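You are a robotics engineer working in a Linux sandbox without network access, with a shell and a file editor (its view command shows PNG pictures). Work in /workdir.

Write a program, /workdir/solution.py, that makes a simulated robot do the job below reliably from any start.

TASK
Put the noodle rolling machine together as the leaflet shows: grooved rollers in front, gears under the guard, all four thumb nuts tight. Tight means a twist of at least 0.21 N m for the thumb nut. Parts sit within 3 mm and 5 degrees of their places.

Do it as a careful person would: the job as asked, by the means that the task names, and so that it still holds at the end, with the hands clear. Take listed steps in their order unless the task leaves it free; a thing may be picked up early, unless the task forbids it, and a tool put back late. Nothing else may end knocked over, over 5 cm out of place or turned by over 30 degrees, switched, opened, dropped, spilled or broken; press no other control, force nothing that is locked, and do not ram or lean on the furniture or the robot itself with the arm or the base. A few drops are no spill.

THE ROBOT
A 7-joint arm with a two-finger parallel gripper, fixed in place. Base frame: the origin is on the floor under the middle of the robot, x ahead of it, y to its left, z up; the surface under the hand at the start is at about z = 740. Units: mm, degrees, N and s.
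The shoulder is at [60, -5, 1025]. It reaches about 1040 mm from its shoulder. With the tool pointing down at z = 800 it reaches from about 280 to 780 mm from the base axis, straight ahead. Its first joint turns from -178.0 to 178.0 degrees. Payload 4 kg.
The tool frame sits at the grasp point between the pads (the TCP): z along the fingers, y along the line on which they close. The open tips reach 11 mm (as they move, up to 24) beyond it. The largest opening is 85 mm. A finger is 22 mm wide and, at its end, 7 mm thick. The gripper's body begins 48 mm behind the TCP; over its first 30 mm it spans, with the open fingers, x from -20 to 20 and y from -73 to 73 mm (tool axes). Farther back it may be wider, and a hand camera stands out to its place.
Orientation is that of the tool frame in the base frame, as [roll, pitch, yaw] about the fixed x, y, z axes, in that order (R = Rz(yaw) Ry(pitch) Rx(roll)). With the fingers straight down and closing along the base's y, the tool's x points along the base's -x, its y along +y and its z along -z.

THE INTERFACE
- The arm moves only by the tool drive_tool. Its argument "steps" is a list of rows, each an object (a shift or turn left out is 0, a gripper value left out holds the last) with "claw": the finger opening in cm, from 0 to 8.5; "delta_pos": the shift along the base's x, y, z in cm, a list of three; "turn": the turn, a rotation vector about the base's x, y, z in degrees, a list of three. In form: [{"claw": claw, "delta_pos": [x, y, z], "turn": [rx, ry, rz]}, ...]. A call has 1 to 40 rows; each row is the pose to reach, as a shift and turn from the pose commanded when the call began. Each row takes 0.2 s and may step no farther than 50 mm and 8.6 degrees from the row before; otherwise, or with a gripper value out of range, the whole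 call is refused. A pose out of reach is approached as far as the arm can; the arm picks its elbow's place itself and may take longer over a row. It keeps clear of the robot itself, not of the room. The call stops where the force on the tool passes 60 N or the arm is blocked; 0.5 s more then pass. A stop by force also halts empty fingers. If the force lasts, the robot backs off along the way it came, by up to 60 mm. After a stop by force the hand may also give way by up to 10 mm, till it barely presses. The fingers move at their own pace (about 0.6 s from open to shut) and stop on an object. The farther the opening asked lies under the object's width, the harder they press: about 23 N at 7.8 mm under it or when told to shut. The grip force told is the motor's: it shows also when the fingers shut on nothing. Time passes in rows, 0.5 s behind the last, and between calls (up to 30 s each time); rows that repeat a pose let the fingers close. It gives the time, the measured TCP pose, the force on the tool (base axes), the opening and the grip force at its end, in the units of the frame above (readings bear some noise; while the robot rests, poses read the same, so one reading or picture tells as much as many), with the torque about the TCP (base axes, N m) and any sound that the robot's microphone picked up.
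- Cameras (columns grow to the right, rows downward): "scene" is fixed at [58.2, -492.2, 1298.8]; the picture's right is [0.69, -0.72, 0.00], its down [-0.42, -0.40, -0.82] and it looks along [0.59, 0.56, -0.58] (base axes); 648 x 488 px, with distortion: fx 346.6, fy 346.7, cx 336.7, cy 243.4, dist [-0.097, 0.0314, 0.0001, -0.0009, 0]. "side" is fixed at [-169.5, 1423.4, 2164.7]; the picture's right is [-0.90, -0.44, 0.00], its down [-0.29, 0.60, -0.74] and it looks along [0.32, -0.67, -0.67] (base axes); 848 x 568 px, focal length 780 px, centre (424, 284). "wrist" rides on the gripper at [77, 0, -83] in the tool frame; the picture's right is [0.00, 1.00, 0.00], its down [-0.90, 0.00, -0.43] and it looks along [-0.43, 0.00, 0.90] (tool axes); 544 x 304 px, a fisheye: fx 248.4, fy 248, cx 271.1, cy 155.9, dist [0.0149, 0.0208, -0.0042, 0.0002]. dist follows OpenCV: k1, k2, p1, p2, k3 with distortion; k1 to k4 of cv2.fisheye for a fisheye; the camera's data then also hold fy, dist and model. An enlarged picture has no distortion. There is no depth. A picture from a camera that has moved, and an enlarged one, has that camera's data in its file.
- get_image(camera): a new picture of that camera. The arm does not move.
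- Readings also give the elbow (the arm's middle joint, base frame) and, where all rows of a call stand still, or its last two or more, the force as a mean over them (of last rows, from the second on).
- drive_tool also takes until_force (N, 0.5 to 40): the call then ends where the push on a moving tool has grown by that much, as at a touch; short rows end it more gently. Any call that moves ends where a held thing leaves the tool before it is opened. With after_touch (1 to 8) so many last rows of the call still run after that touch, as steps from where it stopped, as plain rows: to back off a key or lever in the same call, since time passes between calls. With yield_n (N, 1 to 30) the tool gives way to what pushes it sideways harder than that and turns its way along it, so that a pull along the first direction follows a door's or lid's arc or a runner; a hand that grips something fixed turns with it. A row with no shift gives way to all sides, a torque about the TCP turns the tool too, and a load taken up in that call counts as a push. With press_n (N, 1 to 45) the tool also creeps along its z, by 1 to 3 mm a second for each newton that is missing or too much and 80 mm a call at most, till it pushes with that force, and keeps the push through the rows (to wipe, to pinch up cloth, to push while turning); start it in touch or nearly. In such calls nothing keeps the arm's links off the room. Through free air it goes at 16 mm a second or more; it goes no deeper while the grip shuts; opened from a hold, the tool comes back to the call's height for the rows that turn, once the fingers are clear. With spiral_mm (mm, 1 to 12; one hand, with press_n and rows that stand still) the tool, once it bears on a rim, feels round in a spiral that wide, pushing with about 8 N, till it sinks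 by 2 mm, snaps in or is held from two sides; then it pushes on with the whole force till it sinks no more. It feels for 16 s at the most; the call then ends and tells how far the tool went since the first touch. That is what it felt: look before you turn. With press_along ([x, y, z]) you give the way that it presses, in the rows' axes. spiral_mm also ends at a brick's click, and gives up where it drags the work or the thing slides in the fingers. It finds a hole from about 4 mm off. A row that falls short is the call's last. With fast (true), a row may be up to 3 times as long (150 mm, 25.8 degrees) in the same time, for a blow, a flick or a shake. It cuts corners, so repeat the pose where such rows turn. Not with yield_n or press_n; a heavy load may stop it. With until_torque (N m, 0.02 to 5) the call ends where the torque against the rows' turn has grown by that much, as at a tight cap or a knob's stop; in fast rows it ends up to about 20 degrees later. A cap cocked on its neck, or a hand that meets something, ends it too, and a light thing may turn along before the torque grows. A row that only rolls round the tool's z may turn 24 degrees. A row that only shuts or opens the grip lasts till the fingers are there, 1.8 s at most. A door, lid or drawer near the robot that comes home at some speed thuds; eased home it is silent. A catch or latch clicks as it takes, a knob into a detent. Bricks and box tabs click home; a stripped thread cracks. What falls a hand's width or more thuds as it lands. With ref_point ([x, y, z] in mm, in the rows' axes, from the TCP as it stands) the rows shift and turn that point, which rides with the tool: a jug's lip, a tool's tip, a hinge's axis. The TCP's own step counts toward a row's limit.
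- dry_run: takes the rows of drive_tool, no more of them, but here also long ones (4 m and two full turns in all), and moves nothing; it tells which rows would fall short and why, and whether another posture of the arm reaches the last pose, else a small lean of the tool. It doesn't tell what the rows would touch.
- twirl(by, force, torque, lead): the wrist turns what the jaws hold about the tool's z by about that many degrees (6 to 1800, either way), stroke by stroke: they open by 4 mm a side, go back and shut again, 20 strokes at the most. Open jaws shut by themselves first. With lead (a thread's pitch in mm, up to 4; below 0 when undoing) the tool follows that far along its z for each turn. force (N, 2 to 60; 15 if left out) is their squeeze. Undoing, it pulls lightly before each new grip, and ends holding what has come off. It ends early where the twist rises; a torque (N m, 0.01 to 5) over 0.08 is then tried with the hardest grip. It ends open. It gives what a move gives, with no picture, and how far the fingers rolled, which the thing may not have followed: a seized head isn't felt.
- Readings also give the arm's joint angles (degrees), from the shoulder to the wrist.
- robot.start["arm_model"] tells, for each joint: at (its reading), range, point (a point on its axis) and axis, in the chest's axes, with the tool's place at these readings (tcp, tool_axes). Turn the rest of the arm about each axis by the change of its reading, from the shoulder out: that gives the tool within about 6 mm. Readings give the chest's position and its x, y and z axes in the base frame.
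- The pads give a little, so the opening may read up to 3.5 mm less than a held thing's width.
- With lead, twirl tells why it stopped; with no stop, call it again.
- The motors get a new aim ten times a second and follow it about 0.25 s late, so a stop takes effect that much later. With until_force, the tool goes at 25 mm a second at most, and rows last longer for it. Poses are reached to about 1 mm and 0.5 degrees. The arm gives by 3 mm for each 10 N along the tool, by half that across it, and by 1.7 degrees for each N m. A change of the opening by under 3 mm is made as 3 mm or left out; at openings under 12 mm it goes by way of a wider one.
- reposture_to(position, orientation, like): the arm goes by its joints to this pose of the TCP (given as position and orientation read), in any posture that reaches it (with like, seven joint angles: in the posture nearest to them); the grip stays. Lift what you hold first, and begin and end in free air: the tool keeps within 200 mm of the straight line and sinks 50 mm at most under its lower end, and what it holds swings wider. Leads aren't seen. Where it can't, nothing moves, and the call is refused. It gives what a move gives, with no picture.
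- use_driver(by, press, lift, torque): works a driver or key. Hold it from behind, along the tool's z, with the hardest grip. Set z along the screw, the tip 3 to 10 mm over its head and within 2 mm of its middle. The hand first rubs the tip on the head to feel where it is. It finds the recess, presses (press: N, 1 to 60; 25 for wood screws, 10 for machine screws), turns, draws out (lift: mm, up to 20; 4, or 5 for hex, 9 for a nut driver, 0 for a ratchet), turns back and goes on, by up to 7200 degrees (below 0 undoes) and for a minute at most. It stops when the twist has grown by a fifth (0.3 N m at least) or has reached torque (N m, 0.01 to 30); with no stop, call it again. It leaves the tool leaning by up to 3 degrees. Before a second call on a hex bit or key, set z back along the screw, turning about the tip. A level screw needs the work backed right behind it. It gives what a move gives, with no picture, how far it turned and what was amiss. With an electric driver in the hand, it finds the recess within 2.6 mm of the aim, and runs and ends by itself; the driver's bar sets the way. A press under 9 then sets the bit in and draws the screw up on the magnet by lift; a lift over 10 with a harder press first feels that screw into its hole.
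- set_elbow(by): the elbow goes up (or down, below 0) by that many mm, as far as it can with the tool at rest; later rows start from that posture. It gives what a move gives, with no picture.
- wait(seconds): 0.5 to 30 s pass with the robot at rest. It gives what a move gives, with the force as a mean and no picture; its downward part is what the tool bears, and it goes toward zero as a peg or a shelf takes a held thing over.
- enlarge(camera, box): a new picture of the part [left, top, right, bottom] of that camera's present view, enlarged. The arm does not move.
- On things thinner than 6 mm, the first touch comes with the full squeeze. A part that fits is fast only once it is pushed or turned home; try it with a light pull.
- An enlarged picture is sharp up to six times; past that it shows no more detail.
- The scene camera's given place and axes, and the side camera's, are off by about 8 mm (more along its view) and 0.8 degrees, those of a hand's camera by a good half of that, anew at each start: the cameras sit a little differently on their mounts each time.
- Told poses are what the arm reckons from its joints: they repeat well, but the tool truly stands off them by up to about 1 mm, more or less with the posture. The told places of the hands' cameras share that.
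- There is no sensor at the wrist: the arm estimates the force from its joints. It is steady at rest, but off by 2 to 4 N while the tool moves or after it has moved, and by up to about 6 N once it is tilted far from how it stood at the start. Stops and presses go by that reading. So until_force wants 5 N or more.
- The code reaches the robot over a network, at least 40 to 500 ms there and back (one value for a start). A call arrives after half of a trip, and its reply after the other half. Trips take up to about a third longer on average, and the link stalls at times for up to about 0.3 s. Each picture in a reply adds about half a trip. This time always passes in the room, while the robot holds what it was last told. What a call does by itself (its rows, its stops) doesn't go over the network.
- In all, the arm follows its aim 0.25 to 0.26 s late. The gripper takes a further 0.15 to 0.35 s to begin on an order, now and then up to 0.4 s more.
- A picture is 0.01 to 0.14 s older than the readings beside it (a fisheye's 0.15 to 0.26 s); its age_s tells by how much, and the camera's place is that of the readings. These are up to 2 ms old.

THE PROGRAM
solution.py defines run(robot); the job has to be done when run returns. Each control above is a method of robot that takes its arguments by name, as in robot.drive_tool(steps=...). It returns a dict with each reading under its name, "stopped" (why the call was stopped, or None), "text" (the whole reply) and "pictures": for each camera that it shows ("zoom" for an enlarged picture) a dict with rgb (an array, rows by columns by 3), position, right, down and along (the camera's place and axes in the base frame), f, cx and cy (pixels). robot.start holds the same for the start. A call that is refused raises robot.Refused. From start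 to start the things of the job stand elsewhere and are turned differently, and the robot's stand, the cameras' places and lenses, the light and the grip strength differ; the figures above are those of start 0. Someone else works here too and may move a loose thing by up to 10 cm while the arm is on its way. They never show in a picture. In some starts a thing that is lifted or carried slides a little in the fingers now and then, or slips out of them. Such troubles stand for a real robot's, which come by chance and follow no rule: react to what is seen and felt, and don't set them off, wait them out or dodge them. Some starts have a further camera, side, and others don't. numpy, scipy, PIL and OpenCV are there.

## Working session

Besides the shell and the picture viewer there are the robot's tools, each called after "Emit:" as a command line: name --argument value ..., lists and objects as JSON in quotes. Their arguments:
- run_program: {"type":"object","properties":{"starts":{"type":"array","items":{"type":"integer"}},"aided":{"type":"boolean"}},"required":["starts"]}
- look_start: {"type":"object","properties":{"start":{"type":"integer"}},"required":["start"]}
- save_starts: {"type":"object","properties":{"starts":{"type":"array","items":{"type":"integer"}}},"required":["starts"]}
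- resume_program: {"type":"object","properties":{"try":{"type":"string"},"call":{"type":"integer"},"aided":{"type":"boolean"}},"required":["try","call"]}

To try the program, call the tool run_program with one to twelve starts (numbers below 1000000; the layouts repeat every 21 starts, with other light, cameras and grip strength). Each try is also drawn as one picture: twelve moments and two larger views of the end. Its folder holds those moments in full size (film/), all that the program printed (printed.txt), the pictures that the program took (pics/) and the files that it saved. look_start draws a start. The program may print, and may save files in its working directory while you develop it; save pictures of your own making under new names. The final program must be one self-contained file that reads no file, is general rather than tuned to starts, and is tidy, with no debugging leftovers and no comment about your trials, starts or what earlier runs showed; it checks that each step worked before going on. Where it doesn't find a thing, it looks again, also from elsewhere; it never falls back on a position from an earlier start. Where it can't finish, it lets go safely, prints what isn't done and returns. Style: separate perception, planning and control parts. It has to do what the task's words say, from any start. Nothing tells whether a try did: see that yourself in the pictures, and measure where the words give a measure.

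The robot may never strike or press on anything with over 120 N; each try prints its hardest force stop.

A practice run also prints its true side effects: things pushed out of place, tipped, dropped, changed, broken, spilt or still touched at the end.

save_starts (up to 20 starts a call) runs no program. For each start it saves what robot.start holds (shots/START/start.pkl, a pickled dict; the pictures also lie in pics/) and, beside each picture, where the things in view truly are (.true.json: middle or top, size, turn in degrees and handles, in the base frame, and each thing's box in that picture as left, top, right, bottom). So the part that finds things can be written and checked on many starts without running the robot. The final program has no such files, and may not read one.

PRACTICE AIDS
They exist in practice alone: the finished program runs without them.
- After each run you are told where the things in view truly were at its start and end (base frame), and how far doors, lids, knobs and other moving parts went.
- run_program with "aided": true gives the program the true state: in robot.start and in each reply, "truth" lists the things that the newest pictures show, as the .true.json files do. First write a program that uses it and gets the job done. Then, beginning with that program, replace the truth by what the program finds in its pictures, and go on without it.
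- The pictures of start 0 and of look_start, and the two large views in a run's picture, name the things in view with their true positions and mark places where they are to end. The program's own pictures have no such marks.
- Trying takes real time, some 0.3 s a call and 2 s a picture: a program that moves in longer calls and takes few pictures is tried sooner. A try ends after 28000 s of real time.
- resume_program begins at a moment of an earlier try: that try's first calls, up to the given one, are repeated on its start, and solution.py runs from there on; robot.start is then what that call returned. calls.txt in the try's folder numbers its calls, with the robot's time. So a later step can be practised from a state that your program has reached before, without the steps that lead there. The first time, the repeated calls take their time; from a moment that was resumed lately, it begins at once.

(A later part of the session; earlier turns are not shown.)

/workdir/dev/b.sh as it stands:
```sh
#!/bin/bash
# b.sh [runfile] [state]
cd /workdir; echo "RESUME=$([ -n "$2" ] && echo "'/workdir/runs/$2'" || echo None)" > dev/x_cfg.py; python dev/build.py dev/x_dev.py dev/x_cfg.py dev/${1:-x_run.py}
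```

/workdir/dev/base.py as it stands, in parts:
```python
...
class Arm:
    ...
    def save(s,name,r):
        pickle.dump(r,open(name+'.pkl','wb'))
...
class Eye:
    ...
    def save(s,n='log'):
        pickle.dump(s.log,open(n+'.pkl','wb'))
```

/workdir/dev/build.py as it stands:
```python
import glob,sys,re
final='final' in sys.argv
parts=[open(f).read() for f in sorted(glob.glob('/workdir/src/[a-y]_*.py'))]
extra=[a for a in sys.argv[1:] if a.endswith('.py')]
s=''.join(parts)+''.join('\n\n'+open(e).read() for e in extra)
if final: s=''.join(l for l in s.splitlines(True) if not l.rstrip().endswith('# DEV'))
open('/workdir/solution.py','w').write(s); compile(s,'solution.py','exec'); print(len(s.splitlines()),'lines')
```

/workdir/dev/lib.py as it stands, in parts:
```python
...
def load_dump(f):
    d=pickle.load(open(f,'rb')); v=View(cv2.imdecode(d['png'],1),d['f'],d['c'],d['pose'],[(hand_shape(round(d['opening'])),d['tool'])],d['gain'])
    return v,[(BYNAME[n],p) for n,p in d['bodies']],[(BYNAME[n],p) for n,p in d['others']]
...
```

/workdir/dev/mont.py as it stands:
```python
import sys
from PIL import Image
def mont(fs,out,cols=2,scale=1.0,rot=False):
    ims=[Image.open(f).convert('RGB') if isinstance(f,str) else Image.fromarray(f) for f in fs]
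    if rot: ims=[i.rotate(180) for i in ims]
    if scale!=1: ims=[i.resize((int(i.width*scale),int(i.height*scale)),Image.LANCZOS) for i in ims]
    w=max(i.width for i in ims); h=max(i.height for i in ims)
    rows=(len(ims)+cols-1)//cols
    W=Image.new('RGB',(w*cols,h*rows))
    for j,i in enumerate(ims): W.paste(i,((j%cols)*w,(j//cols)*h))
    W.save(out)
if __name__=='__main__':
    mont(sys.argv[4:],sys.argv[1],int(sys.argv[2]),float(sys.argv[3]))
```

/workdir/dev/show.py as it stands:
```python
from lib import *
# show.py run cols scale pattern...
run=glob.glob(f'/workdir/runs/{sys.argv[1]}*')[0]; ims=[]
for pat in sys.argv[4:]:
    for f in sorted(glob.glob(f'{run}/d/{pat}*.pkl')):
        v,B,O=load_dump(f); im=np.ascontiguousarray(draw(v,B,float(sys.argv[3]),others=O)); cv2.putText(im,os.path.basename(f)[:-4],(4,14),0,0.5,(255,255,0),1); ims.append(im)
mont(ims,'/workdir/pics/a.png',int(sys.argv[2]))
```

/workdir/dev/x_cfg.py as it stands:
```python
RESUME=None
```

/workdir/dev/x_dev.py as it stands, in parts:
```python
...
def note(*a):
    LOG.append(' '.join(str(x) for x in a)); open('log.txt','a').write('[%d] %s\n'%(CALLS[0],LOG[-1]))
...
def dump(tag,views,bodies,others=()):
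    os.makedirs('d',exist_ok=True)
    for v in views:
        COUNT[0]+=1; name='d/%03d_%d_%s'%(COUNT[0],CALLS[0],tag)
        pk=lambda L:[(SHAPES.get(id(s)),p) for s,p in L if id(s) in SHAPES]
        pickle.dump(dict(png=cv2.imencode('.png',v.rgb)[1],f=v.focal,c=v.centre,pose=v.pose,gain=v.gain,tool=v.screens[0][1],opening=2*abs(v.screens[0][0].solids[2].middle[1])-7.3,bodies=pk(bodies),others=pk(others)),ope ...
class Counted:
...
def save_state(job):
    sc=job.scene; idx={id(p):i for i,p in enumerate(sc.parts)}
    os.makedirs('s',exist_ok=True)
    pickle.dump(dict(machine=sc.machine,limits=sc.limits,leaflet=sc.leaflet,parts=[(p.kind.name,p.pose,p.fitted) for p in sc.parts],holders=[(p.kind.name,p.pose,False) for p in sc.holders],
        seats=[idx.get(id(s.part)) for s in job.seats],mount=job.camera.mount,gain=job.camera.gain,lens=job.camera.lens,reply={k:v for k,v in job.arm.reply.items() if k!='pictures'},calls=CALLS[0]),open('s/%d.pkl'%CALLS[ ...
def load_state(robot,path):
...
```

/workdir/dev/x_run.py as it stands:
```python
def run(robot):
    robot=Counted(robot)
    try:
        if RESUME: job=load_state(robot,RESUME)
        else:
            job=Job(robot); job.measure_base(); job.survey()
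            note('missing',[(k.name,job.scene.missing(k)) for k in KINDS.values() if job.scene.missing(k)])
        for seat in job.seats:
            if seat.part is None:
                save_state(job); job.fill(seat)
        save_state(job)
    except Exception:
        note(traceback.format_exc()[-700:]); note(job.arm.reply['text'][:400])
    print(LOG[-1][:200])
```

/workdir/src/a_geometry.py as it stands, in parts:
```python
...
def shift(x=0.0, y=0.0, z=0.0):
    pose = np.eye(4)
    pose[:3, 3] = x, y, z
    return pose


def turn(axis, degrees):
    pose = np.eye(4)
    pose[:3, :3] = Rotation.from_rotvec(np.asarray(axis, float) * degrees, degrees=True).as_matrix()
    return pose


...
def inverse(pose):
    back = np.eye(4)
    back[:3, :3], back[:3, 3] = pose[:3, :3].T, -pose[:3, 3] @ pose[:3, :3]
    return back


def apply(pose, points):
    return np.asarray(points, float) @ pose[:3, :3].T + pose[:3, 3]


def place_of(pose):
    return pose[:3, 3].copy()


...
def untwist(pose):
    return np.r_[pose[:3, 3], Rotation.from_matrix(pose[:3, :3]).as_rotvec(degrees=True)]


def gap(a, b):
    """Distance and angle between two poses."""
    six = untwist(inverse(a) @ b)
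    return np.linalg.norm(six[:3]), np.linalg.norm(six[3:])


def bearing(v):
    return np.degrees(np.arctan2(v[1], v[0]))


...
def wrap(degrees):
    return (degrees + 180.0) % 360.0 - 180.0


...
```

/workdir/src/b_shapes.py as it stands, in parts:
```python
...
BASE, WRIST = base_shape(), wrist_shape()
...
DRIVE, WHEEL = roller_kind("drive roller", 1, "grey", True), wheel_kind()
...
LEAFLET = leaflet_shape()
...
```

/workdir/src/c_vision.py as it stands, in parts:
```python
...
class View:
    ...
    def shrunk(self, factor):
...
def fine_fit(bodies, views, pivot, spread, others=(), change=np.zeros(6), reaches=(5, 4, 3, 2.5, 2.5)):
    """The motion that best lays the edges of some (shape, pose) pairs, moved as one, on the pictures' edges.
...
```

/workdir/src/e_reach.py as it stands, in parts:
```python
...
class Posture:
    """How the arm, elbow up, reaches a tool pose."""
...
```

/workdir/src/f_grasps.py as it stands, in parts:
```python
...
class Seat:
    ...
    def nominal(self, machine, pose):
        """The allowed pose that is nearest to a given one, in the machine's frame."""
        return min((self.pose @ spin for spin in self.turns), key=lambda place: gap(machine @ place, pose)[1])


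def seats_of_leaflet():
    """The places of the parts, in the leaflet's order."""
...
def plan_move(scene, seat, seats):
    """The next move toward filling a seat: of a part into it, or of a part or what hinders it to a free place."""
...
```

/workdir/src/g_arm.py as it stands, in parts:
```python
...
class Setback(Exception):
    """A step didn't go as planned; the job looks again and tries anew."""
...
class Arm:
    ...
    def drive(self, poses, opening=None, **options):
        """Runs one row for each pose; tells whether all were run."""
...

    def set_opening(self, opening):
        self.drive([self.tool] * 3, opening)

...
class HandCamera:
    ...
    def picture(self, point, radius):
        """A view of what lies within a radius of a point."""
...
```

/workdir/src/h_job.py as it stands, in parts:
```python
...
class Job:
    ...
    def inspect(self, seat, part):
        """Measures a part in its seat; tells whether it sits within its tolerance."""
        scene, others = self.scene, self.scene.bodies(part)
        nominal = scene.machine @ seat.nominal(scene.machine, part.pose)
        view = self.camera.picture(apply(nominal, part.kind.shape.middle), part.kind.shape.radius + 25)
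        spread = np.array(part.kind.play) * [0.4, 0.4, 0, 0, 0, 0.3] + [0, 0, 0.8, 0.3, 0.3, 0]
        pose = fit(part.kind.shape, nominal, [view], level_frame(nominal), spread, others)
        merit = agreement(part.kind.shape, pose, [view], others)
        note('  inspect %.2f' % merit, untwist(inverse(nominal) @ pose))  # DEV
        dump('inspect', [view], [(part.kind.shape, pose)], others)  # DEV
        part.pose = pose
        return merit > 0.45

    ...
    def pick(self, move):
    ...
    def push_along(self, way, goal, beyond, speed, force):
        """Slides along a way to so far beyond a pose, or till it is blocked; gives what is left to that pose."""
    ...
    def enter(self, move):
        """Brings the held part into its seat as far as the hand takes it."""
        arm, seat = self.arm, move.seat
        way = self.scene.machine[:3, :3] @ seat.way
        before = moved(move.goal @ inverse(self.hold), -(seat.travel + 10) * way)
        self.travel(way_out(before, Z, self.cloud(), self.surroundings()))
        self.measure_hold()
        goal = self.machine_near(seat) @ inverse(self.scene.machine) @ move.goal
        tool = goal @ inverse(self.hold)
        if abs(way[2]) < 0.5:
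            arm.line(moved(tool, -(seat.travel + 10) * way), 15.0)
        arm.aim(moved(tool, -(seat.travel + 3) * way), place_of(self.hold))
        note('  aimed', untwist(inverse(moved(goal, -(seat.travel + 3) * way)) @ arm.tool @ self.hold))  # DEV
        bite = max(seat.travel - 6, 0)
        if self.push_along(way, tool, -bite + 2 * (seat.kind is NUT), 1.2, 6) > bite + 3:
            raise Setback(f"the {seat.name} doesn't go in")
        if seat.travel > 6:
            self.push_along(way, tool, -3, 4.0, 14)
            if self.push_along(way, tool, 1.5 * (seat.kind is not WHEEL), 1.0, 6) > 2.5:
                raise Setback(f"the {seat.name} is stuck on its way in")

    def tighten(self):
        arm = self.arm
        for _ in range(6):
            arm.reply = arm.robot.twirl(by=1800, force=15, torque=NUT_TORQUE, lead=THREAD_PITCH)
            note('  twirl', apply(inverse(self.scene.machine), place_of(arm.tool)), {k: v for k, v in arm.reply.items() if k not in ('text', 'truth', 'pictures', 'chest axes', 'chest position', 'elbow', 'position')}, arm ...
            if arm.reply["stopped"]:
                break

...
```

View /workdir/pics/a.png

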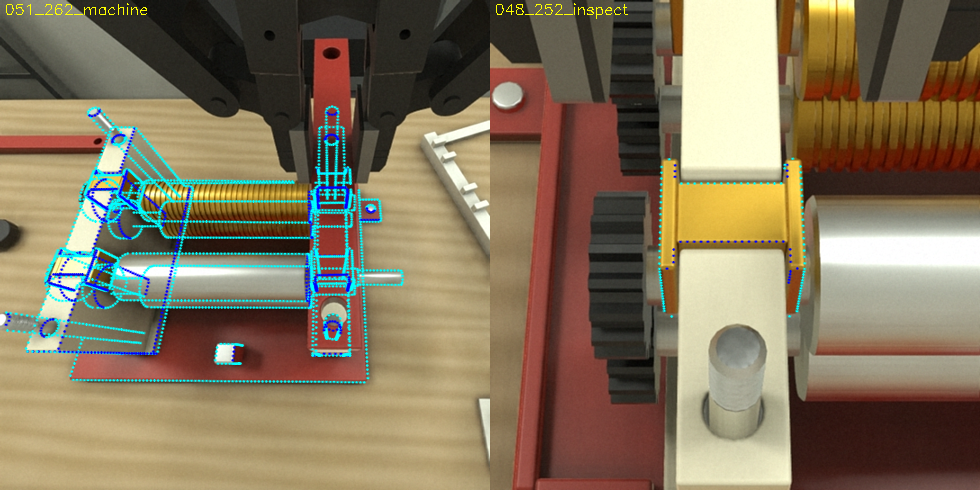

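```bash
cd /workdir/dev; cat lib.py; cat > t_mount.py <<'E'
from lib import *
run=glob.glob(f'/workdir/runs/{sys.argv[1]}*')[0]
M=shift(500,0,754); seats=seats_of_leaflet()
for f in sorted(glob.glob(f'{run}/d/*_machine.pkl')+glob.glob(f'{run}/d/*_inspect.pkl')):
    v,B,O=load_dump(f)
    if 'inspect' in f and 'frame' not in f:
        B=B+[o for o in O if o[0] is not LEAFLET and np.linalg.norm(place_of(o[1])-place_of(M))<140]
    if len(B)<2 and B[0][0] is not BASE: continue
    T=[]
    for s,p in B:
        if s is BASE: T.append((s,M)); continue
        c=[M@st.nominal(M,p) for st in seats if st.kind.shape is s]
        if c: T.append((s,min(c,key=lambda q:gap(q,p)[0])))
    piv=v.screens[0][1]
    mo=fine_fit(T,[v.shrunk(2) if 'inspect' in f else v],piv,(3,3,3,1,1,1),reaches=(8,6,4,3,2.5,2.5,2.5))
    print(os.path.basename(f)[:18],len(T),place_of(piv).round(0),'yaw %4.0f'%bearing(piv[:3,0]),untwist(inverse(piv)@mo@piv))
E
export OMP_NUM_THREADS=1; timeout 500 python t_mount.py 013
```

```text
import glob,pickle,sys,time,json,os
import numpy as np
sys.path.insert(0,'/workdir/dev')
for f in sorted(glob.glob('/workdir/src/[a-y]_*.py')): exec(compile(open(f).read(),f,'exec'))
from mont import mont
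np.set_printoptions(precision=2,suppress=True,linewidth=160)
def draw(v,items,scale=1.0,flip=True,others=()):
    im=cv2.resize(v.rgb,None,fx=scale,fy=scale,interpolation=cv2.INTER_CUBIC)
    for sh,T in items:
        P,_,sil,_=sh.outline(apply(inverse(T),v.eye)); P=apply(T,P); ok=v.shows(P,others)
        for u,s in zip((v.project(P[ok])+0.5)*scale-0.5,sil[ok]):
            cv2.circle(im,(int(u[0]*16),int(u[1]*16)),11,(0,255,255) if s else (0,0,255),-1,cv2.LINE_AA,4)
    return im[::-1,::-1].copy() if flip else im
def truth(i):
    T={}
    for f in glob.glob(f'/workdir/shots/{i}/pics/*.true.json'):
        for k in json.load(open(f))['things']: T[(k['name'],tuple(k['centre']))]=k
    return list(T.values())
def fixed_view(p):
    K=np.array([[p['f'],0,p['cx']],[0,p['f'],p['cy']],[0,0,1]])
    rgb=cv2.undistort(p['rgb'],K,np.array(p['dist'])) if 'dist' in p else p['rgb']
    return View(rgb,p['f'],(p['cx'],p['cy']),frame(p['position'],p['right'],p['down'],p['along']))
def ortho(v,T,xr,yr,z,s=1.0):
    A,B=np.meshgrid(np.arange(yr[1],yr[0],-1/s),np.arange(xr[1],xr[0],-1/s))
    m=v.project(apply(T,np.stack([B,A,np.full_like(A,z)],-1))).astype(np.float32)
    return cv2.remap(v.rgb,m,None,cv2.INTER_LINEAR)
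def load_survey(path):
    d=pickle.load(open(path,'rb'))
    d['views']=[View(rgb,f,c,pose,[(hand_shape(85),tool)],d['gain']) for rgb,f,c,pose,tool in d['views']]
    return d
SH={'side frame':frame_shape(),'clamp bar':bar_shape(),'bearing block':block_shape(),'thumb nut':nut_shape(),'grooved roller':roller_shape('brass'),'smooth roller':roller_shape('grey'),'drive roller':roller_shape('grey',True),'gear guard':guard_shape(),'feed table':feed_table_shape(),'hand wheel':wheel_shape()}
def truth_poses(i):
    out=[]
    for k in truth(i):
        sh=SH[k['name']]; out.append((k['name'],shift(*k['centre'])@turn(Z,k['yaw'])@shift(*-sh.middle)))
    return out
def surveys():
    out={}
    for f in sorted(glob.glob('/workdir/runs/*/survey.pkl')): out[int(f.split('start')[1].split('/')[0])]=f
    return out
BYNAME={k.name:k.shape for k in PARTS+[RACK,STAND]}; BYNAME.update(base=BASE,leaflet=LEAFLET)
def load_dump(f):
    d=pickle.load(open(f,'rb')); v=View(cv2.imdecode(d['png'],1),d['f'],d['c'],d['pose'],[(hand_shape(round(d['opening'])),d['tool'])],d['gain'])
    return v,[(BYNAME[n],p) for n,p in d['bodies']],[(BYNAME[n],p) for n,p in d['others']]
def note(*a): pass
def dump(*a): pass
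011_52_machine.pkl 1 [500.  79. 997.] yaw    0 [ 0.03 -0.3  -0.23 -0.01  0.13 -0.02]
012_63_inspect.pkl 2 [500.  79. 906.] yaw    0 [ 0.75  0.27 -1.43  0.14  0.26 -0.03]
015_73_machine.pkl 2 [501. -79. 997.] yaw    0 [ 0.72  0.01  0.24 -0.06 -0.07  0.04]
016_84_inspect.pkl 3 [500. -80. 904.] yaw    0 [ 0.83  0.46 -0.34  0.01 -0.09  0.22]
019_96_machine.pkl 3 [470.  -4. 920.] yaw  -90 [-0.04 -0.4   0.22 -0.04  0.06  0.04]
020_105_inspect.pk 4 [470.  -6. 862.] yaw  -90 [ 0.37 -1.08  0.15 -0.32  0.08  0.01]
023_116_machine.pk 4 [530.  -3. 919.] yaw  -90 [-0.11 -1.02  0.91 -0.15  0.03  0.01]
024_128_inspect.pk 5 [530.  -4. 865.] yaw  -90 [ 0.27 -0.54  0.68 -0.1  -0.06 -0.02]
027_139_machine.pk 5 [470.  -3. 919.] yaw  -90 [ 0.1  -0.57  0.25 -0.07 -0.03  0.01]
028_152_inspect.pk 6 [471.  -4. 894.] yaw  -90 [ 0.27 -0.44  0.18 -0.17 -0.01  0.05]
031_163_machine.pk 6 [530.  -4. 919.] yaw  -90 [-0.01 -0.38  0.63  0.03  0.07  0.05]
032_172_inspect.pk 7 [530.  -5. 893.] yaw  -90 [ 0.11 -0.51  0.34 -0.01  0.02  0.08]
036_192_inspect.pk 8 [470.  79. 921.] yaw   -0 [ 0.32 -0.01  0.95  0.08 -0.13 -0.01]
040_212_inspect.pk 9 [531.  80. 919.] yaw    0 [ 0.02 -0.01 -0.05 -0.1   0.04  0.03]
044_233_inspect.pk 10 [472. -79. 921.] yaw    0 [-0.32 -0.27  1.18 -0.17  0.08  0.02]
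048_252_inspect.pk 11 [532. -80. 922.] yaw    0 [ 0.22  0.   -0.68  0.    0.01 -0.05]
051_262_machine.pk 11 [501.  79. 933.] yaw    0 [ 0.13  0.78 -0.03  0.27  0.18  0.12]
```

```bash
cd /workdir; python - <<'E'
p='src/h_job.py'; s=open(p).read()
a=s.index('        bite = max(seat.travel - 6, 0)'); b=s.index('    def tighten(')
s=s[:a]+'''        beyond = 0.0 if seat.kind is WHEEL else 2.5
        for _ in range(3):
            if self.push_along(way, tool, beyond, 1.5, 7) < 3.0:
                return
            arm.feel_in(way)
            note('    felt', [l for l in arm.reply['text'].splitlines() if 'went' in l or 'stopped' in l])  # DEV
        raise Setback(f"the {seat.name} doesn't go in")

'''+s[b:]
s=s.replace('''        spread = np.array(part.kind.play) * [0.4, 0.4, 0, 0, 0, 0.3] + [0, 0, 0.8, 0.3, 0.3, 0]
''','''        spread = np.array(part.kind.play) * [0.4, 0.4, 0, 0, 0, 0.3] + [0, 0, 0.1, 0.03, 0.03, 0]
''')
open(p,'w').write(s)
p='src/g_arm.py'; s=open(p).read()
s=s.replace('''    def set_opening(self''','''    def feel_in(self, way):
        """Feels round for the hole while pressing lightly along a way."""
        self.drive([self.tool] * 3, press_n=8, spiral_mm=3, press_along=list(way))

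    def set_opening(self''')
open(p,'w').write(s)
E
dev/b.sh x_run.py 013_start1/s/252.pkl
```

```text
1815 lines
```

Emit:
resume_program --try "013_start1" --call 252

```text
start 1: the program ran to its end; ended at 1374 s after 155 calls; force stops 0; side effects: none; picture: runs/015_start1/film.png
truly, at the start (base frame, mm): side frame middle [527.0, -191.0, 787.0], turned -97.0 degrees; clamp bar middle [355.0, -255.0, 746.0], turned 0.0 degrees; side frame middle [651.0, -256.0, 787.0], turned -94.0 degrees; clamp bar middle [397.0, -236.0, 746.0], turned -6.0 degrees; grooved roller middle [352.0, 271.0, 764.0], turned -70.0 degrees; grooved roller middle [410.0, 291.0, 764.0], turned -70.0 degrees; smooth roller middle [469.0, 312.0, 764.0], turned -70.0 degrees; drive roller middle [522.0, 348.0, 764.0], turned -70.0 degrees; bearing block middle [316.0, -276.0, 751.0], turned 175.0 degrees; bearing block middle [614.0, -426.0, 751.0], turned 16.0 degrees; bearing block middle [461.0, -443.0, 751.0], turned 168.0 degrees; bearing block middle [641.0, -75.0, 751.0], turned 147.0 degrees; gear guard middle [769.0, -354.0, 786.0], turned -67.0 degrees; feed table middle [630.0, 388.0, 771.0], turned -92.0 degrees; hand wheel middle [854.0, 369.0, 782.0], turned -72.0 degrees; thumb nut middle [473.0, -357.0, 747.0], turned -63.0 degrees
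truly, at the end (base frame, mm): side frame middle [500.0, 79.0, 801.0], turned -90.0 degrees; clamp bar middle [501.0, -79.0, 854.0], turned 90.0 degrees; side frame middle [500.0, -79.0, 801.0], turned -90.0 degrees; clamp bar middle [500.0, 78.0, 854.0], turned -90.0 degrees; grooved roller middle [470.0, -4.0, 820.0], turned -90.0 degrees; grooved roller middle [470.0, -4.0, 788.0], turned -90.0 degrees; smooth roller middle [530.0, -4.0, 788.0], turned -90.0 degrees; drive roller middle [530.0, 11.0, 819.0], turned -90.0 degrees; bearing block middle [530.0, -79.0, 836.0], turned 90.0 degrees; bearing block middle [470.0, -79.0, 836.0], turned 90.0 degrees; bearing block middle [470.0, 79.0, 836.0], turned -90.0 degrees; bearing block middle [530.0, 79.0, 836.0], turned 90.0 degrees; gear guard middle [650.0, -316.0, 786.0], turned -28.0 degrees; feed table middle [577.0, 0.0, 785.0], turned 91.0 degrees; hand wheel middle [854.0, 369.0, 782.0], turned -72.0 degrees; thumb nut middle [566.0, 79.0, 868.0], turned 178.0 degrees
time_s: 1374.0
position: [579.2, -323.2, 911.2]
orientation: [179.2, 29.4, -112.0]
force: [1.5, -1.0, -0.8]
torque: [0.09, 0.15, 0.1]
gripper_width: 0.0
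gripper_force: 21.2
joint angles: [-39.7, 57.2,
```

```bash
cd /workdir; cut -c1-420 runs/015_start1/log.txt | sed 's/stopped in row.*/STOP/' | grep -v -E "^(position|orien|force|torque|gripper|joint|elbow|chest|$)" | awk '/front left nut/,/rear left nut/' ; echo ......; cut -c1-150 runs/015_start1/log.txt | sed 's/stopped in row.*/STOP/' | grep -v -E "^(position|orien|force|torque|gripper|joint|elbow|chest|$)" | awk '/\] feed table/,0'; grep felt runs/015_start1/log.txt | cut -c1-200
```

```text
[290] front left nut <- thumb nut seat w 29 43 lean 0 t 517.9
[294]   see thumb nut 0.94 [-0.39 -0.06  0.04  0.02  0.    0.  ]
[296]   at grasp [ 0.35 -0.32  0.03 -0.3   0.22  0.3 ]
[297]   closed 28.8 26.9 [ 0.35 -0.42 -0.27 -0.3   0.22  0.3 ] [-1.2  0.3  1. ]
[301]   hold 0.99 [-0.96  0.1   0.05  0.21  1.93 -0.01] width 28.8 F [ 0.3  0.  -1.4]
[302]   machine [-0.44  0.22  0.29  0.02  0.02 -0.04]
[303]   aimed [-0.12  0.22  0.08 -0.1   0.04  0.04]
[304]     push left -3.2 off [0.22 0.56 3.21] F [-0.9  0.1 -0.2] None
[305]   twirl [-65.7  79.2 145.8] {'stopped': None, 'time_s': 611.1, 'orientation': [-178.8, 0.6, 149.4], 'force': [-1.0, 0.5, -0.9], 'mean force': [-1.44, 1.06, -0.95], 'torque': [-0.17, -0.05, -0.02], 'gripper_width': 43.7, 'gripper_force': 0.2, 'joint angles': [63.4, 41.9, 80.7, 112.4, -44.3, 66.8, -175.4], 'fingers rolled': 990.0, 'strokes': 6} time_s: 611.1
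mean force: [-1.44, 1.06, -0.95]
che
[306]   twirl [-65.9  78.9 148.6] {'stopped': 'the grip shut on nothing', 'time_s': 670.1, 'orientation': [178.2, -0.1, -30.6], 'force': [-0.3, 0.4, -1.6], 'mean force': [-0.39, 0.42, -0.2], 'torque': [-0.04, -0.02, -0.05], 'gripper_width': 0.0, 'gripper_force': 22.3, 'joint angles': [34.5, 22.3, 28.9, 110.6, -11.6, 51.3, -30.5], 'fingers rolled': 540.0, 'strokes': 4} 
[309]   inspect 0.73 [-0.11  1.28  0.23  0.01  0.   -0.  ]
[309] rear left nut <- thumb nut seat w 29 43 lean 0 t 673.3
......
[377] feed table <- feed table seat w 53 67 lean 0 t 1319.6
[381]   see feed table 0.59 [-0.51 -0.41 -0.48 -0.01 -0.1   0.1 ]
[383]   at grasp [ 0.37  0.32 -0.08  0.21  0.28 -0.07]
[384]   closed 53.3 27.3 [ 0.47  0.31 -0.38  0.21  0.28 -0.07] [-0.4  0.2 -0.8]
[388]   hold 0.80 [ 0.28  0.06  1.15  0.08 -0.09  0.21] width 53.3 F [-0.2 -0.1 -2.1]
[389]   machine [0.07 0.05 0.68 0.04 0.07 0.01]
[394]   aimed [ 1.21  0.54  0.26  0.16  0.12 -0.14]
[395]     push left -2.8 off [ 0.66 -0.05  2.84] F [ 0.4 -0.2 -1.3] None
[398]   inspect 0.63 [ 0.62 -0.4  -0.26  0.   -0.    0.66]
[398] gear guard <- gear guard bench w 18.8 32.8 lean 35 t 1356.8
[402]   see gear guard 0.99 [ 0.24  0.2  -0.2   0.05  0.03  0.11]
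[404]   at grasp [ 0.49 -0.23 -0.11 -0.14  0.35 -0.29]
[405]   closed 18.7 26.9 [ 0.56 -0.41 -0.15 -0.14  0.35 -0.29] [-0.8 -0.6  0.7]
[407] ), self.surroundings(), 30))
    ~~~~~~~~~~~^^^^^^^^^^^^^^^^^^^^^^^^^^^^^^^^^^^^^^^^^^^^^^^^^^^^^^^^^^^^^^^^^^^^^^^^^^^^^^
  File "solution.py", line 1554, in travel
    self.cross(goal)
    ~~~~~~~~~~^^^^^^
  File "solution.py", line 1545, in cross
    self.must(self.arm.follow(path, 34.0 if self.held else 44.0), "stopped on the way")
    ~~~~~~~~~^^^^^^^^^^^^^^^^^^^^^^^^^^^^^^^^^^^^^^^^^^^^^^^^^^^^^^^^^^^^^^^^^^^^^^^^^^
  File "solution.py", line 1537, in must
    self.check_grip()
    ~~~~~~~~~~~~~~~^^
  File "solution.py", line 1534, in check_grip
    raise Setback(f"the {self.held.part.kind.name} slipped out of the fingers")
<run_path>.Setback: the gear guard slipped out of the fingers
[407] time_s: 1374.0
[267]     felt ['the tool went since the first touch: [-0.2, -1.4, -7.0]', 'stopped in row 3: it sank and bears again, or is held from two sides; the commanded pose is now the measured one']
```

```bash
cd /workdir; awk '/front left nut/,/\] feed table/' runs/015_start1/log.txt | grep -E "twirl|nut|push|inspect|hold" | cut -c1-330 | sed "s/'force'.*'torque'/'torque'/; s/'gripper_force.*\], 'fing/'fing/" | tail -n +9; awk '/^\[305\]/,/^\[306\]/' runs/015_start1/log.txt | tail -14| cut -c1-200; tail -6 runs/015_start1/q.txt | cut -c1-250; cd dev;  python show.py 015 3 0.8 '*_309_inspect' '*_301_hold' '*_398_inspect' '*_402_see' '*_381_see' '*_377_inspect'
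```

```text
[313]   see thumb nut 0.96 [-0.26 -0.18  0.05  0.02 -0.   -0.  ]
[320]   hold 0.98 [-1.38  0.15  0.76  0.19  2.24 -0.01] width 28.8 F [ 0.9 -0.1  0.2]
[325]     push left -2.8 off [-0.31 -0.2   2.79] F [ 1.  -2.4 -0.4] None
[326]   twirl [ 66.4   79.27 144.13] {'stopped': None, 'time_s': 765.3, 'orientation': [-179.1, -0.3, 169.2], 'torque': [-0.11, 0.08, -0.04], 'gripper_width': 43.7, 'fingers rolled':
[327]   twirl [ 65.9   79.27 142.43] {'stopped': None, 'time_s': 838.4, 'orientation': [-179.1, -0.2, 168.8], 'torque': [-0.05, 0.18, 0.06], 'gripper_width': 42.5, 'fingers rolled': 9
[328]   twirl [ 65.8   79.57 141.13] {'stopped': 'the twist at the wrist rose to the torque asked for', 'time_s': 900.7, 'orientation': [178.5, 0.8, -20.2], 'torque': [0.06, 0.19, -0.1], 'gripper_width': 42.5, 'gripper_force': 0.0, 'joint angles': [12.9, 36.3, 5.9, 
[331]   inspect 0.92 [ 0.01  0.48  0.1   0.01  0.   -0.  ]
[331] front right nut <- thumb nut seat w 29 43 lean 0 t 903.7
[335]   see thumb nut 0.91 [-0.06 -0.18  0.05  0.02 -0.    0.  ]
[342]   hold 0.97 [-1.26  0.04  0.44  0.23  2.07 -0.01] width 28.8 F [-0.2 -0.9 -2.3]
[349]     push left -3.2 off [-0.26 -0.22  3.22] F [-0.4  0.5 -0.8] None
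[350]   twirl [-66.04 -78.1  144.88] {'stopped': None, 'time_s': 999.6, 'orientation': [-178.3, 1.0, 119.4], 'torque': [0.04, -0.07, -0.06], 'gripper_width': 43.2, 'fingers rolle
[351]   twirl [-64.84 -78.1  148.08] {'stopped': 'it turns too hard, or the strokes slip, at about 0.05 N m', 'time_s': 1085.2, 'orientation': [-179.2, -1.5, -143.5], 'torque': [-0.08, -0.17, -0.19], 'gripper_width': 42.5, 'gripper_force': 0.0, 'joint angles': [31
[354]   inspect 0.84 [-0.04  0.44  0.16  0.01  0.    0.  ]
[354] rear right nut <- thumb nut seat w 29 43 lean 0 t 1088.3
[358]   see thumb nut 0.89 [-0.37 -0.21  0.08  0.02 -0.    0.  ]
[364]   hold 0.95 [-0.83 -0.2   0.26 -0.19  2.38  0.01] width 28.3 F [-1.  -1.8 -1.8]
[371]     push left -2.6 off [-0.24 -0.32  2.63] F [ 0.6 -0.8  0. ] None
[372]   twirl [ 66.26 -78.93 144.41] {'stopped': None, 'time_s': 1181.0, 'orientation': [-178.7, -1.0, 149.5], 'torque': [-0.04, 0.13, -0.13], 'gripper_width': 42.5, 'fingers rolled
[373]   twirl [ 66.06 -78.83 142.61] {'stopped': None, 'time_s': 1254.3, 'orientation': [-178.7, -0.8, 149.3], 'torque': [-0.01, 0.06, -0.23], 'gripper_width': 42.5, 'fingers roll
[374]   twirl [ 66.26 -78.73 141.41] {'stopped': 'the twist at the wrist rose to the torque asked for', 'time_s': 1316.6, 'orientation': [177.9, 0.3, -49.7], 'torque': [-0.03, -0.14, -0.15], 'gripper_width': 42.5, 'gripper_force': 0.1, 'joint angles': [0.0, 36.6, 1
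[377]   inspect 0.90 [-0.18  0.25  0.05  0.01 -0.   -0.  ]
[305]   twirl [-65.7  79.2 145.8] {'stopped': None, 'time_s': 611.1, 'orientation': [-178.8, 0.6, 149.4], 'force': [-1.0, 0.5, -0.9], 'mean force': [-1.44, 1.06, -0.95], 'torque': [-0.17, -0.05, -0.02
position: [434.7, 79.3, 899.8]
orientation: [-178.8, 0.6, 149.4]
force: [-1.0, 0.5, -0.9]
mean force: [-1.44, 1.06, -0.95]
torque: [-0.17, -0.05, -0.02]
gripper_width: 43.7
gripper_force: 0.2
joint angles: [63.4, 41.9, 80.7, 112.4, -44.3, 66.8, -175.4]
elbow: [198.0, 250.1, 1333.8]
che
[306]   twirl [-65.9  78.9 148.6] {'stopped': 'the grip shut on nothing', 'time_s': 670.1, 'orientation': [178.2, -0.1, -30.6], 'force': [-0.3, 0.4, -1.6], 'mean force': [-0.39, 0.42, -0.2], 'torque':
401 set_elbow t=1364.0 [712.5, -373.8, 906.9] [179.8, 35.2, -156.8] q=[-35.5, 58.9, 19.7, 47.8, -53.7, 69.1, -94.8] el=[350.9, -215.1, 1240.1] F=[-0.9, -0.7, 0.5] w=32.4 
403 drive_tool t=1365.8 [731.1, -365.6, 878.7] [179.8, 35.2, -156.7] q=[-34.4, 61.9, 19.2, 46.4, -54.2, 66.7, -95.2] el=[363.9, -214.8, 1220.8] F=[0.4, -1.1, 0.1] w=32.4 
404 drive_tool t=1368.6 [754.5, -356.2, 841.4] [-180.0, 34.7, -156.2] q=[-33.0, 66.5, 18.9, 42.7, -54.4, 64.6, -96.3] el=[380.9, -215.1, 1190.1] F=[-0.6, -0.4, 0.7] w=32.4 
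405 drive_tool t=1370.2 [754.5, -356.4, 841.4] [-180.0, 34.7, -156.2] q=[-33.0, 66.5, 18.9, 42.8, -54.4, 64.6, -96.3] el=[381.2, -215.0, 1190.9] F=[-0.8, -0.6, 0.7] w=18.7 
406 drive_tool t=1371.5 [754.0, -356.5, 871.6] [180.0, 34.6, -156.2] q=[-33.0, 64.7, 19.4, 40.9, -53.4, 67.4, -98.8] el=[376.9, -213.0, 1201.9] F=[-0.2, -1.2, -4.1] w=18.7 
407 drive_tool t=1374.0 [579.2, -323.2, 911.2] [179.2, 29.4, -112.0] q=[-39.7, 57.2, 15.4, 46.8, -38.1, 93.0, -58.5] el=[328.9, -231.1, 1251.1] F=[1.5, -1.0, -0.8] w=0.0 stopped in row 9: the held thing left the tool; the commanded pose is now the me
```

View /workdir/pics/a.png

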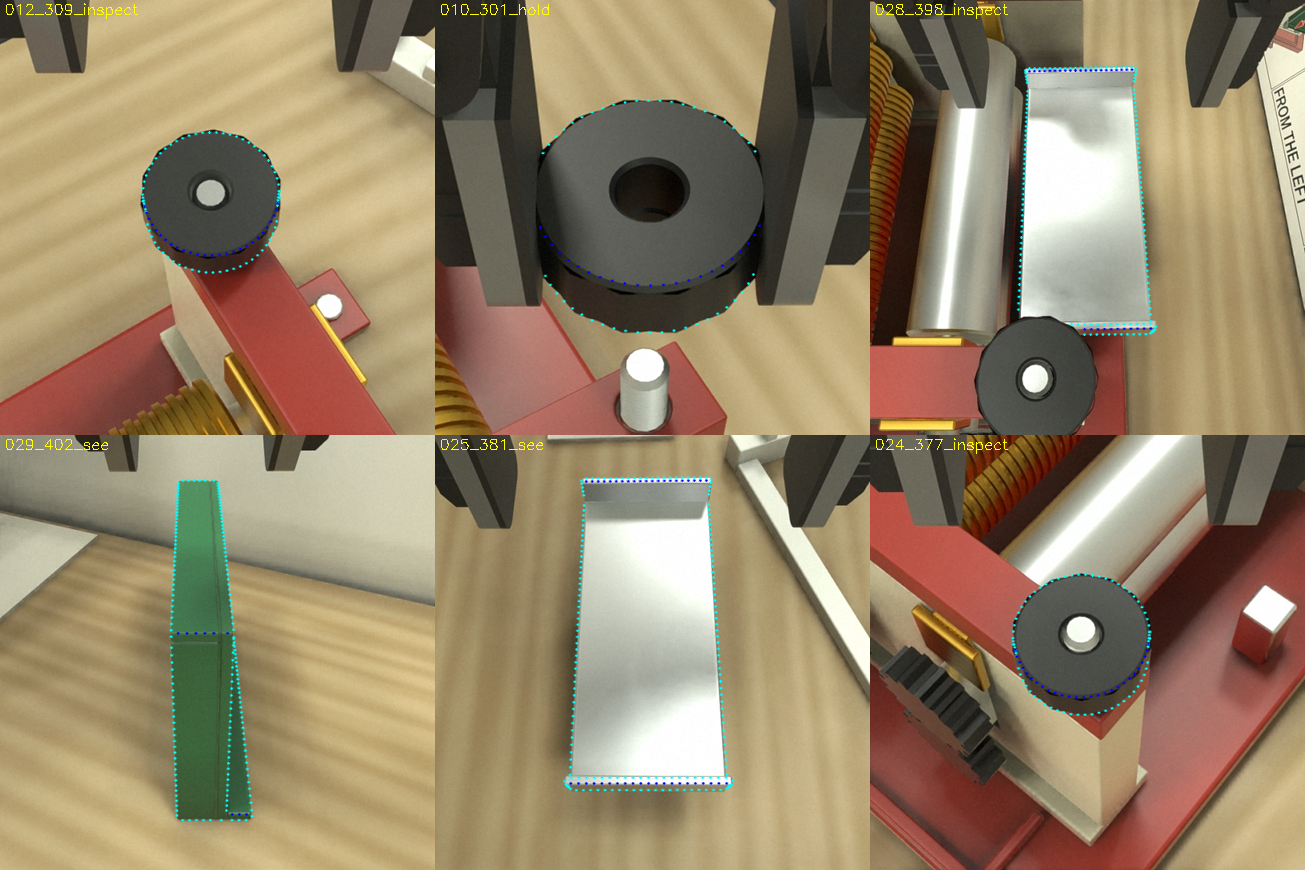

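```bash
cd /workdir; cat > dev/x_exp.py <<'E'
def twist_now(arm):
    arm.reply=arm.robot.wait(seconds=1); return arm.reply['torque'][2]
def run(robot):
    robot=Counted(robot); job=load_state(robot,RESUME); arm=job.arm
    seat=next(s for s in job.seats if s.part is None)
    move=plan_move(job.scene,seat,job.seats); job.pick(move)
    tool=move.goal@move.grasp.tool
    move.goal=move.goal@turn(Z,wrap(85-Posture(tool).joints[6]))
    job.enter(move)
    tool=arm.tool
    job.push_along(-Z,tool,10,1.0,6)
    note('z',place_of(inverse(job.scene.machine)@arm.tool@job.hold),arm.reply['joint angles'])
    def nutz():
        r=robot.get_image(camera='wrist'); return [(k['name'],k['centre'],k.get('yaw'),{a:b for a,b in k.items() if a not in('name','centre','size','yaw','box')}) for k in r.get('truth',{}).get('things',[]) if 'nut' in k['name']] if isinstance(r.get('truth'),dict) else [k for k in r.get('truth',[]) if 'nut' in k['name']]
    note(nutz())
    for i in range(8):
        arm.reply=robot.twirl(by=720,force=15,torque=0.35,lead=1.25)
        r=arm.reply
        note('tw',apply(inverse(job.scene.machine),place_of(arm.tool)),r['orientation'],r['time_s'],r['stopped'],r['fingers rolled'],r['strokes'],r['gripper_width'],r['joint angles'])
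        v=job.camera.picture(apply(job.scene.machine,place_of(seat.pose)+[0,0,10]),40); dump('nut',[v],[])
        note(nutz())
        if r['stopped']: break
    note(r['text'])
    save_state(job)
    for k in range(2):
        arm.set_opening(0); a=twist_now(arm); t0=arm.tool
        arm.drive([t0@turn(Z,1.0*j) for j in range(1,31)],until_torque=0.3)
        note('turned',gap(t0,arm.tool),arm.reply['stopped'],arm.reply['torque'],arm.reply['gripper_width'],arm.reply['gripper_force'])
        b=twist_now(arm); b2=twist_now(arm); arm.set_opening(38); c=twist_now(arm); note('torques',a,b,b2,c,gap(t0,arm.tool))
E
dev/b.sh x_exp.py 015_start1/s/290.pkl
```

```text
1830 lines
```

Emit:
resume_program --try "015_start1" --call 290 --aided true

```text
start 1: the program crashed; ended at 533 s after 9 calls; force stops 0; side effects: none; picture: runs/016_start1/film.png
truly, at the start (base frame, mm): side frame middle [527.0, -191.0, 787.0], turned -97.0 degrees; clamp bar middle [355.0, -255.0, 746.0], turned 0.0 degrees; side frame middle [651.0, -256.0, 787.0], turned -94.0 degrees; clamp bar middle [397.0, -236.0, 746.0], turned -6.0 degrees; grooved roller middle [352.0, 271.0, 764.0], turned -70.0 degrees; grooved roller middle [410.0, 291.0, 764.0], turned -70.0 degrees; smooth roller middle [469.0, 312.0, 764.0], turned -70.0 degrees; drive roller middle [522.0, 348.0, 764.0], turned -70.0 degrees; bearing block middle [316.0, -276.0, 751.0], turned 175.0 degrees; bearing block middle [614.0, -426.0, 751.0], turned 16.0 degrees; bearing block middle [461.0, -443.0, 751.0], turned 168.0 degrees; bearing block middle [641.0, -75.0, 751.0], turned 147.0 degrees; gear guard middle [769.0, -354.0, 786.0], turned -67.0 degrees; feed table middle [630.0, 388.0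, 771.0], turned -92.0 degrees; hand wheel middle [854.0, 369.0, 782.0], turned -72.0 degrees; thumb nut middle [473.0, -357.0, 747.0], turned -63.0 degrees
truly, at the end (base frame, mm): side frame middle [500.0, 79.0, 801.0], turned -90.0 degrees; clamp bar middle [499.0, -79.0, 854.0], turned 90.0 degrees; side frame middle [500.0, -79.0, 801.0], turned -90.0 degrees; clamp bar middle [500.0, 78.0, 854.0], turned -90.0 degrees; grooved roller middle [470.0, -4.0, 820.0], turned -90.0 degrees; grooved roller middle [470.0, -4.0, 788.0], turned -90.0 degrees; smooth roller middle [530.0, -4.0, 788.0], turned -90.0 degrees; drive roller middle [530.0, 11.0, 820.0], turned -90.0 degrees; bearing block middle [530.0, -79.0, 836.0], turned 90.0 degrees; bearing block middle [470.0, -79.0, 836.0], turned 90.0 degrees; bearing block middle [470.0, 79.0, 836.0], turned -90.0 degrees; bearing block middle [530.0, 79.0, 836.0], turned 90.0 degrees; gear guard middle [769.0, -354.0, 786.0], turned -67.0 degrees; feed table middle [630.0, 388.0, 771.0], turned -92.0 degrees; hand wheel middle [854.0, 369.0, 782.0], turned -72.0 degrees; thumb nut middle [473.0, -357.0, 747.0], turned -63.0 degrees
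Traceback (most recent call last):
  File "solution.py", line 1810, in run
    job.enter(move)
    ~~~~~~~~~^^^^^^
  File "solution.py", line 1710, in enter
    self.travel(way_out(before, Z, self.cloud(), self.surroundings()))
    ~~~~~~~~~~~^^^^^^^^^^^^^^^^^^^^^^^^^^^^^^^^^^^^^^^^^^^^^^^^^^^^^^^
  File "solution.py", line 1554, in travel
    self.cross(goal)
    ~~~~~~~~~~^^^^^^
  File "solution.py", line 1545, in cross
    self.must(self.arm.follow(path, 34.0 if self.held else 44.0), "stopped on the way")
    ~~~~~~~~~^^^^^^^^^^^^^^^^^^^^^^^^^^^^^^^^^^^^^^^^^^^^^^^^^^^^^^^^^^^^^^^^^^^^^^^^^^
  File "solution.py", line 1537, in must
    self.check_grip()
    ~~~~~~~~~~~~~~~^^
  File "solution.py", line 1534, in check_grip
    raise Setback(f"the {self.held.part.kind.name} slipped out of the fingers")
<run_path>.Setback: the thumb nut slipped out of the fingers
```

```bash
cd /workdir; cut -c1-330 runs/016_start1/log.txt | grep -v -E "^(position|orien|force|torque|gripper|joint|elbow|chest|$)"
```

```text
[294]   see thumb nut 0.95 [-0.4  -0.19  0.04  0.02  0.   -0.  ]
[296]   at grasp [ 0.02 -0.33  0.13 -0.2   0.12  0.1 ]
[297]   closed 28.8 26.9 [ 0.12 -0.33 -0.17 -0.1   0.12  0.1 ] [-0.5  0.6  0.5]
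[299]    SOUND ['heard: thud']
```

```bash
cd /workdir; cut -c1-250 runs/016_start1/q.txt | tail -4; grep -E "^(297|298|299|300) " runs/015_start1/q.txt | cut -c1-200; python - <<'E'
from PIL import Image
im=Image.open('/workdir/runs/016_start1/film.png'); print(im.size); im.crop((0,600,1280,1000)).save('/workdir/pics/a.png')
E
```

```text
296 drive_tool t=527.9 [363.3, -498.3, 766.5] [179.8, -0.1, -89.6] q=[-49.2, 54.4, 18.3, 75.8, -18.5, 52.7, -18.1] el=[280.0, -264.1, 1267.9] F=[-0.4, 0.4, 0.4] w=43.2 
297 drive_tool t=529.5 [363.3, -498.4, 766.8] [179.9, -0.1, -89.6] q=[-49.2, 54.4, 18.3, 75.8, -18.5, 52.7, -18.1] el=[280.0, -264.1, 1267.9] F=[-0.5, 0.6, 0.5] w=28.8 
298 drive_tool t=530.9 [363.0, -498.4, 797.0] [179.9, -0.1, -89.6] q=[-49.0, 51.8, 19.0, 75.0, -17.7, 56.1, -18.6] el=[274.3, -254.0, 1283.0] F=[-1.0, 0.0, -2.6] w=28.8 
299 drive_tool t=532.8 [289.0, -377.2, 908.5] [-180.0, -0.3, -89.6] q=[-43.2, 26.9, 22.4, 100.5, -12.1, 54.8, -19.3] el=[196.0, -136.0, 1399.1] F=[-0.6, -0.4, -1.5] w=0.0 stopped in row 7: the held thing left the tool; the commanded pose is now the m
297 drive_tool t=531.5 [363.4, -498.5, 766.9] [179.7, -0.2, -89.8] q=[-52.3, 53.9, 12.2, 75.6, -12.2, 51.7, -22.6] el=[264.1, -273.0, 1271.9] F=[-1.2, 0.3, 1.0] w=28.8 
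298 drive_tool t=532.8 [363.4, -498.5, 796.3] [179.7, -0.2, -89.8] q=[-52.0, 51.3, 12.7, 74.8, -11.7, 55.1, -23.0] el=[258.1, -263.0, 1287.1] F=[-0.3, 0.1, -3.5] w=28.8 
299 drive_tool t=539.5 [434.4, 79.1, 933.6] [-179.7, 0.1, 60.0] q=[-10.8, 20.6, -29.5, 106.9, 11.9, 55.8, 36.2] el=[201.1, -33.0, 1419.9] F=[0.0, 0.6, -1.8] w=28.8 
300 set_elbow t=541.0 [434.3, 79.2, 933.7] [-179.7, 0.1, 60.0] q=[0.3, 18.6, -14.6, 107.3, 5.4, 55.1, 42.7] el=[193.1, -5.0, 1424.2] F=[0.3, 0.0, -1.4] w=28.8 
(1280, 1000)
```

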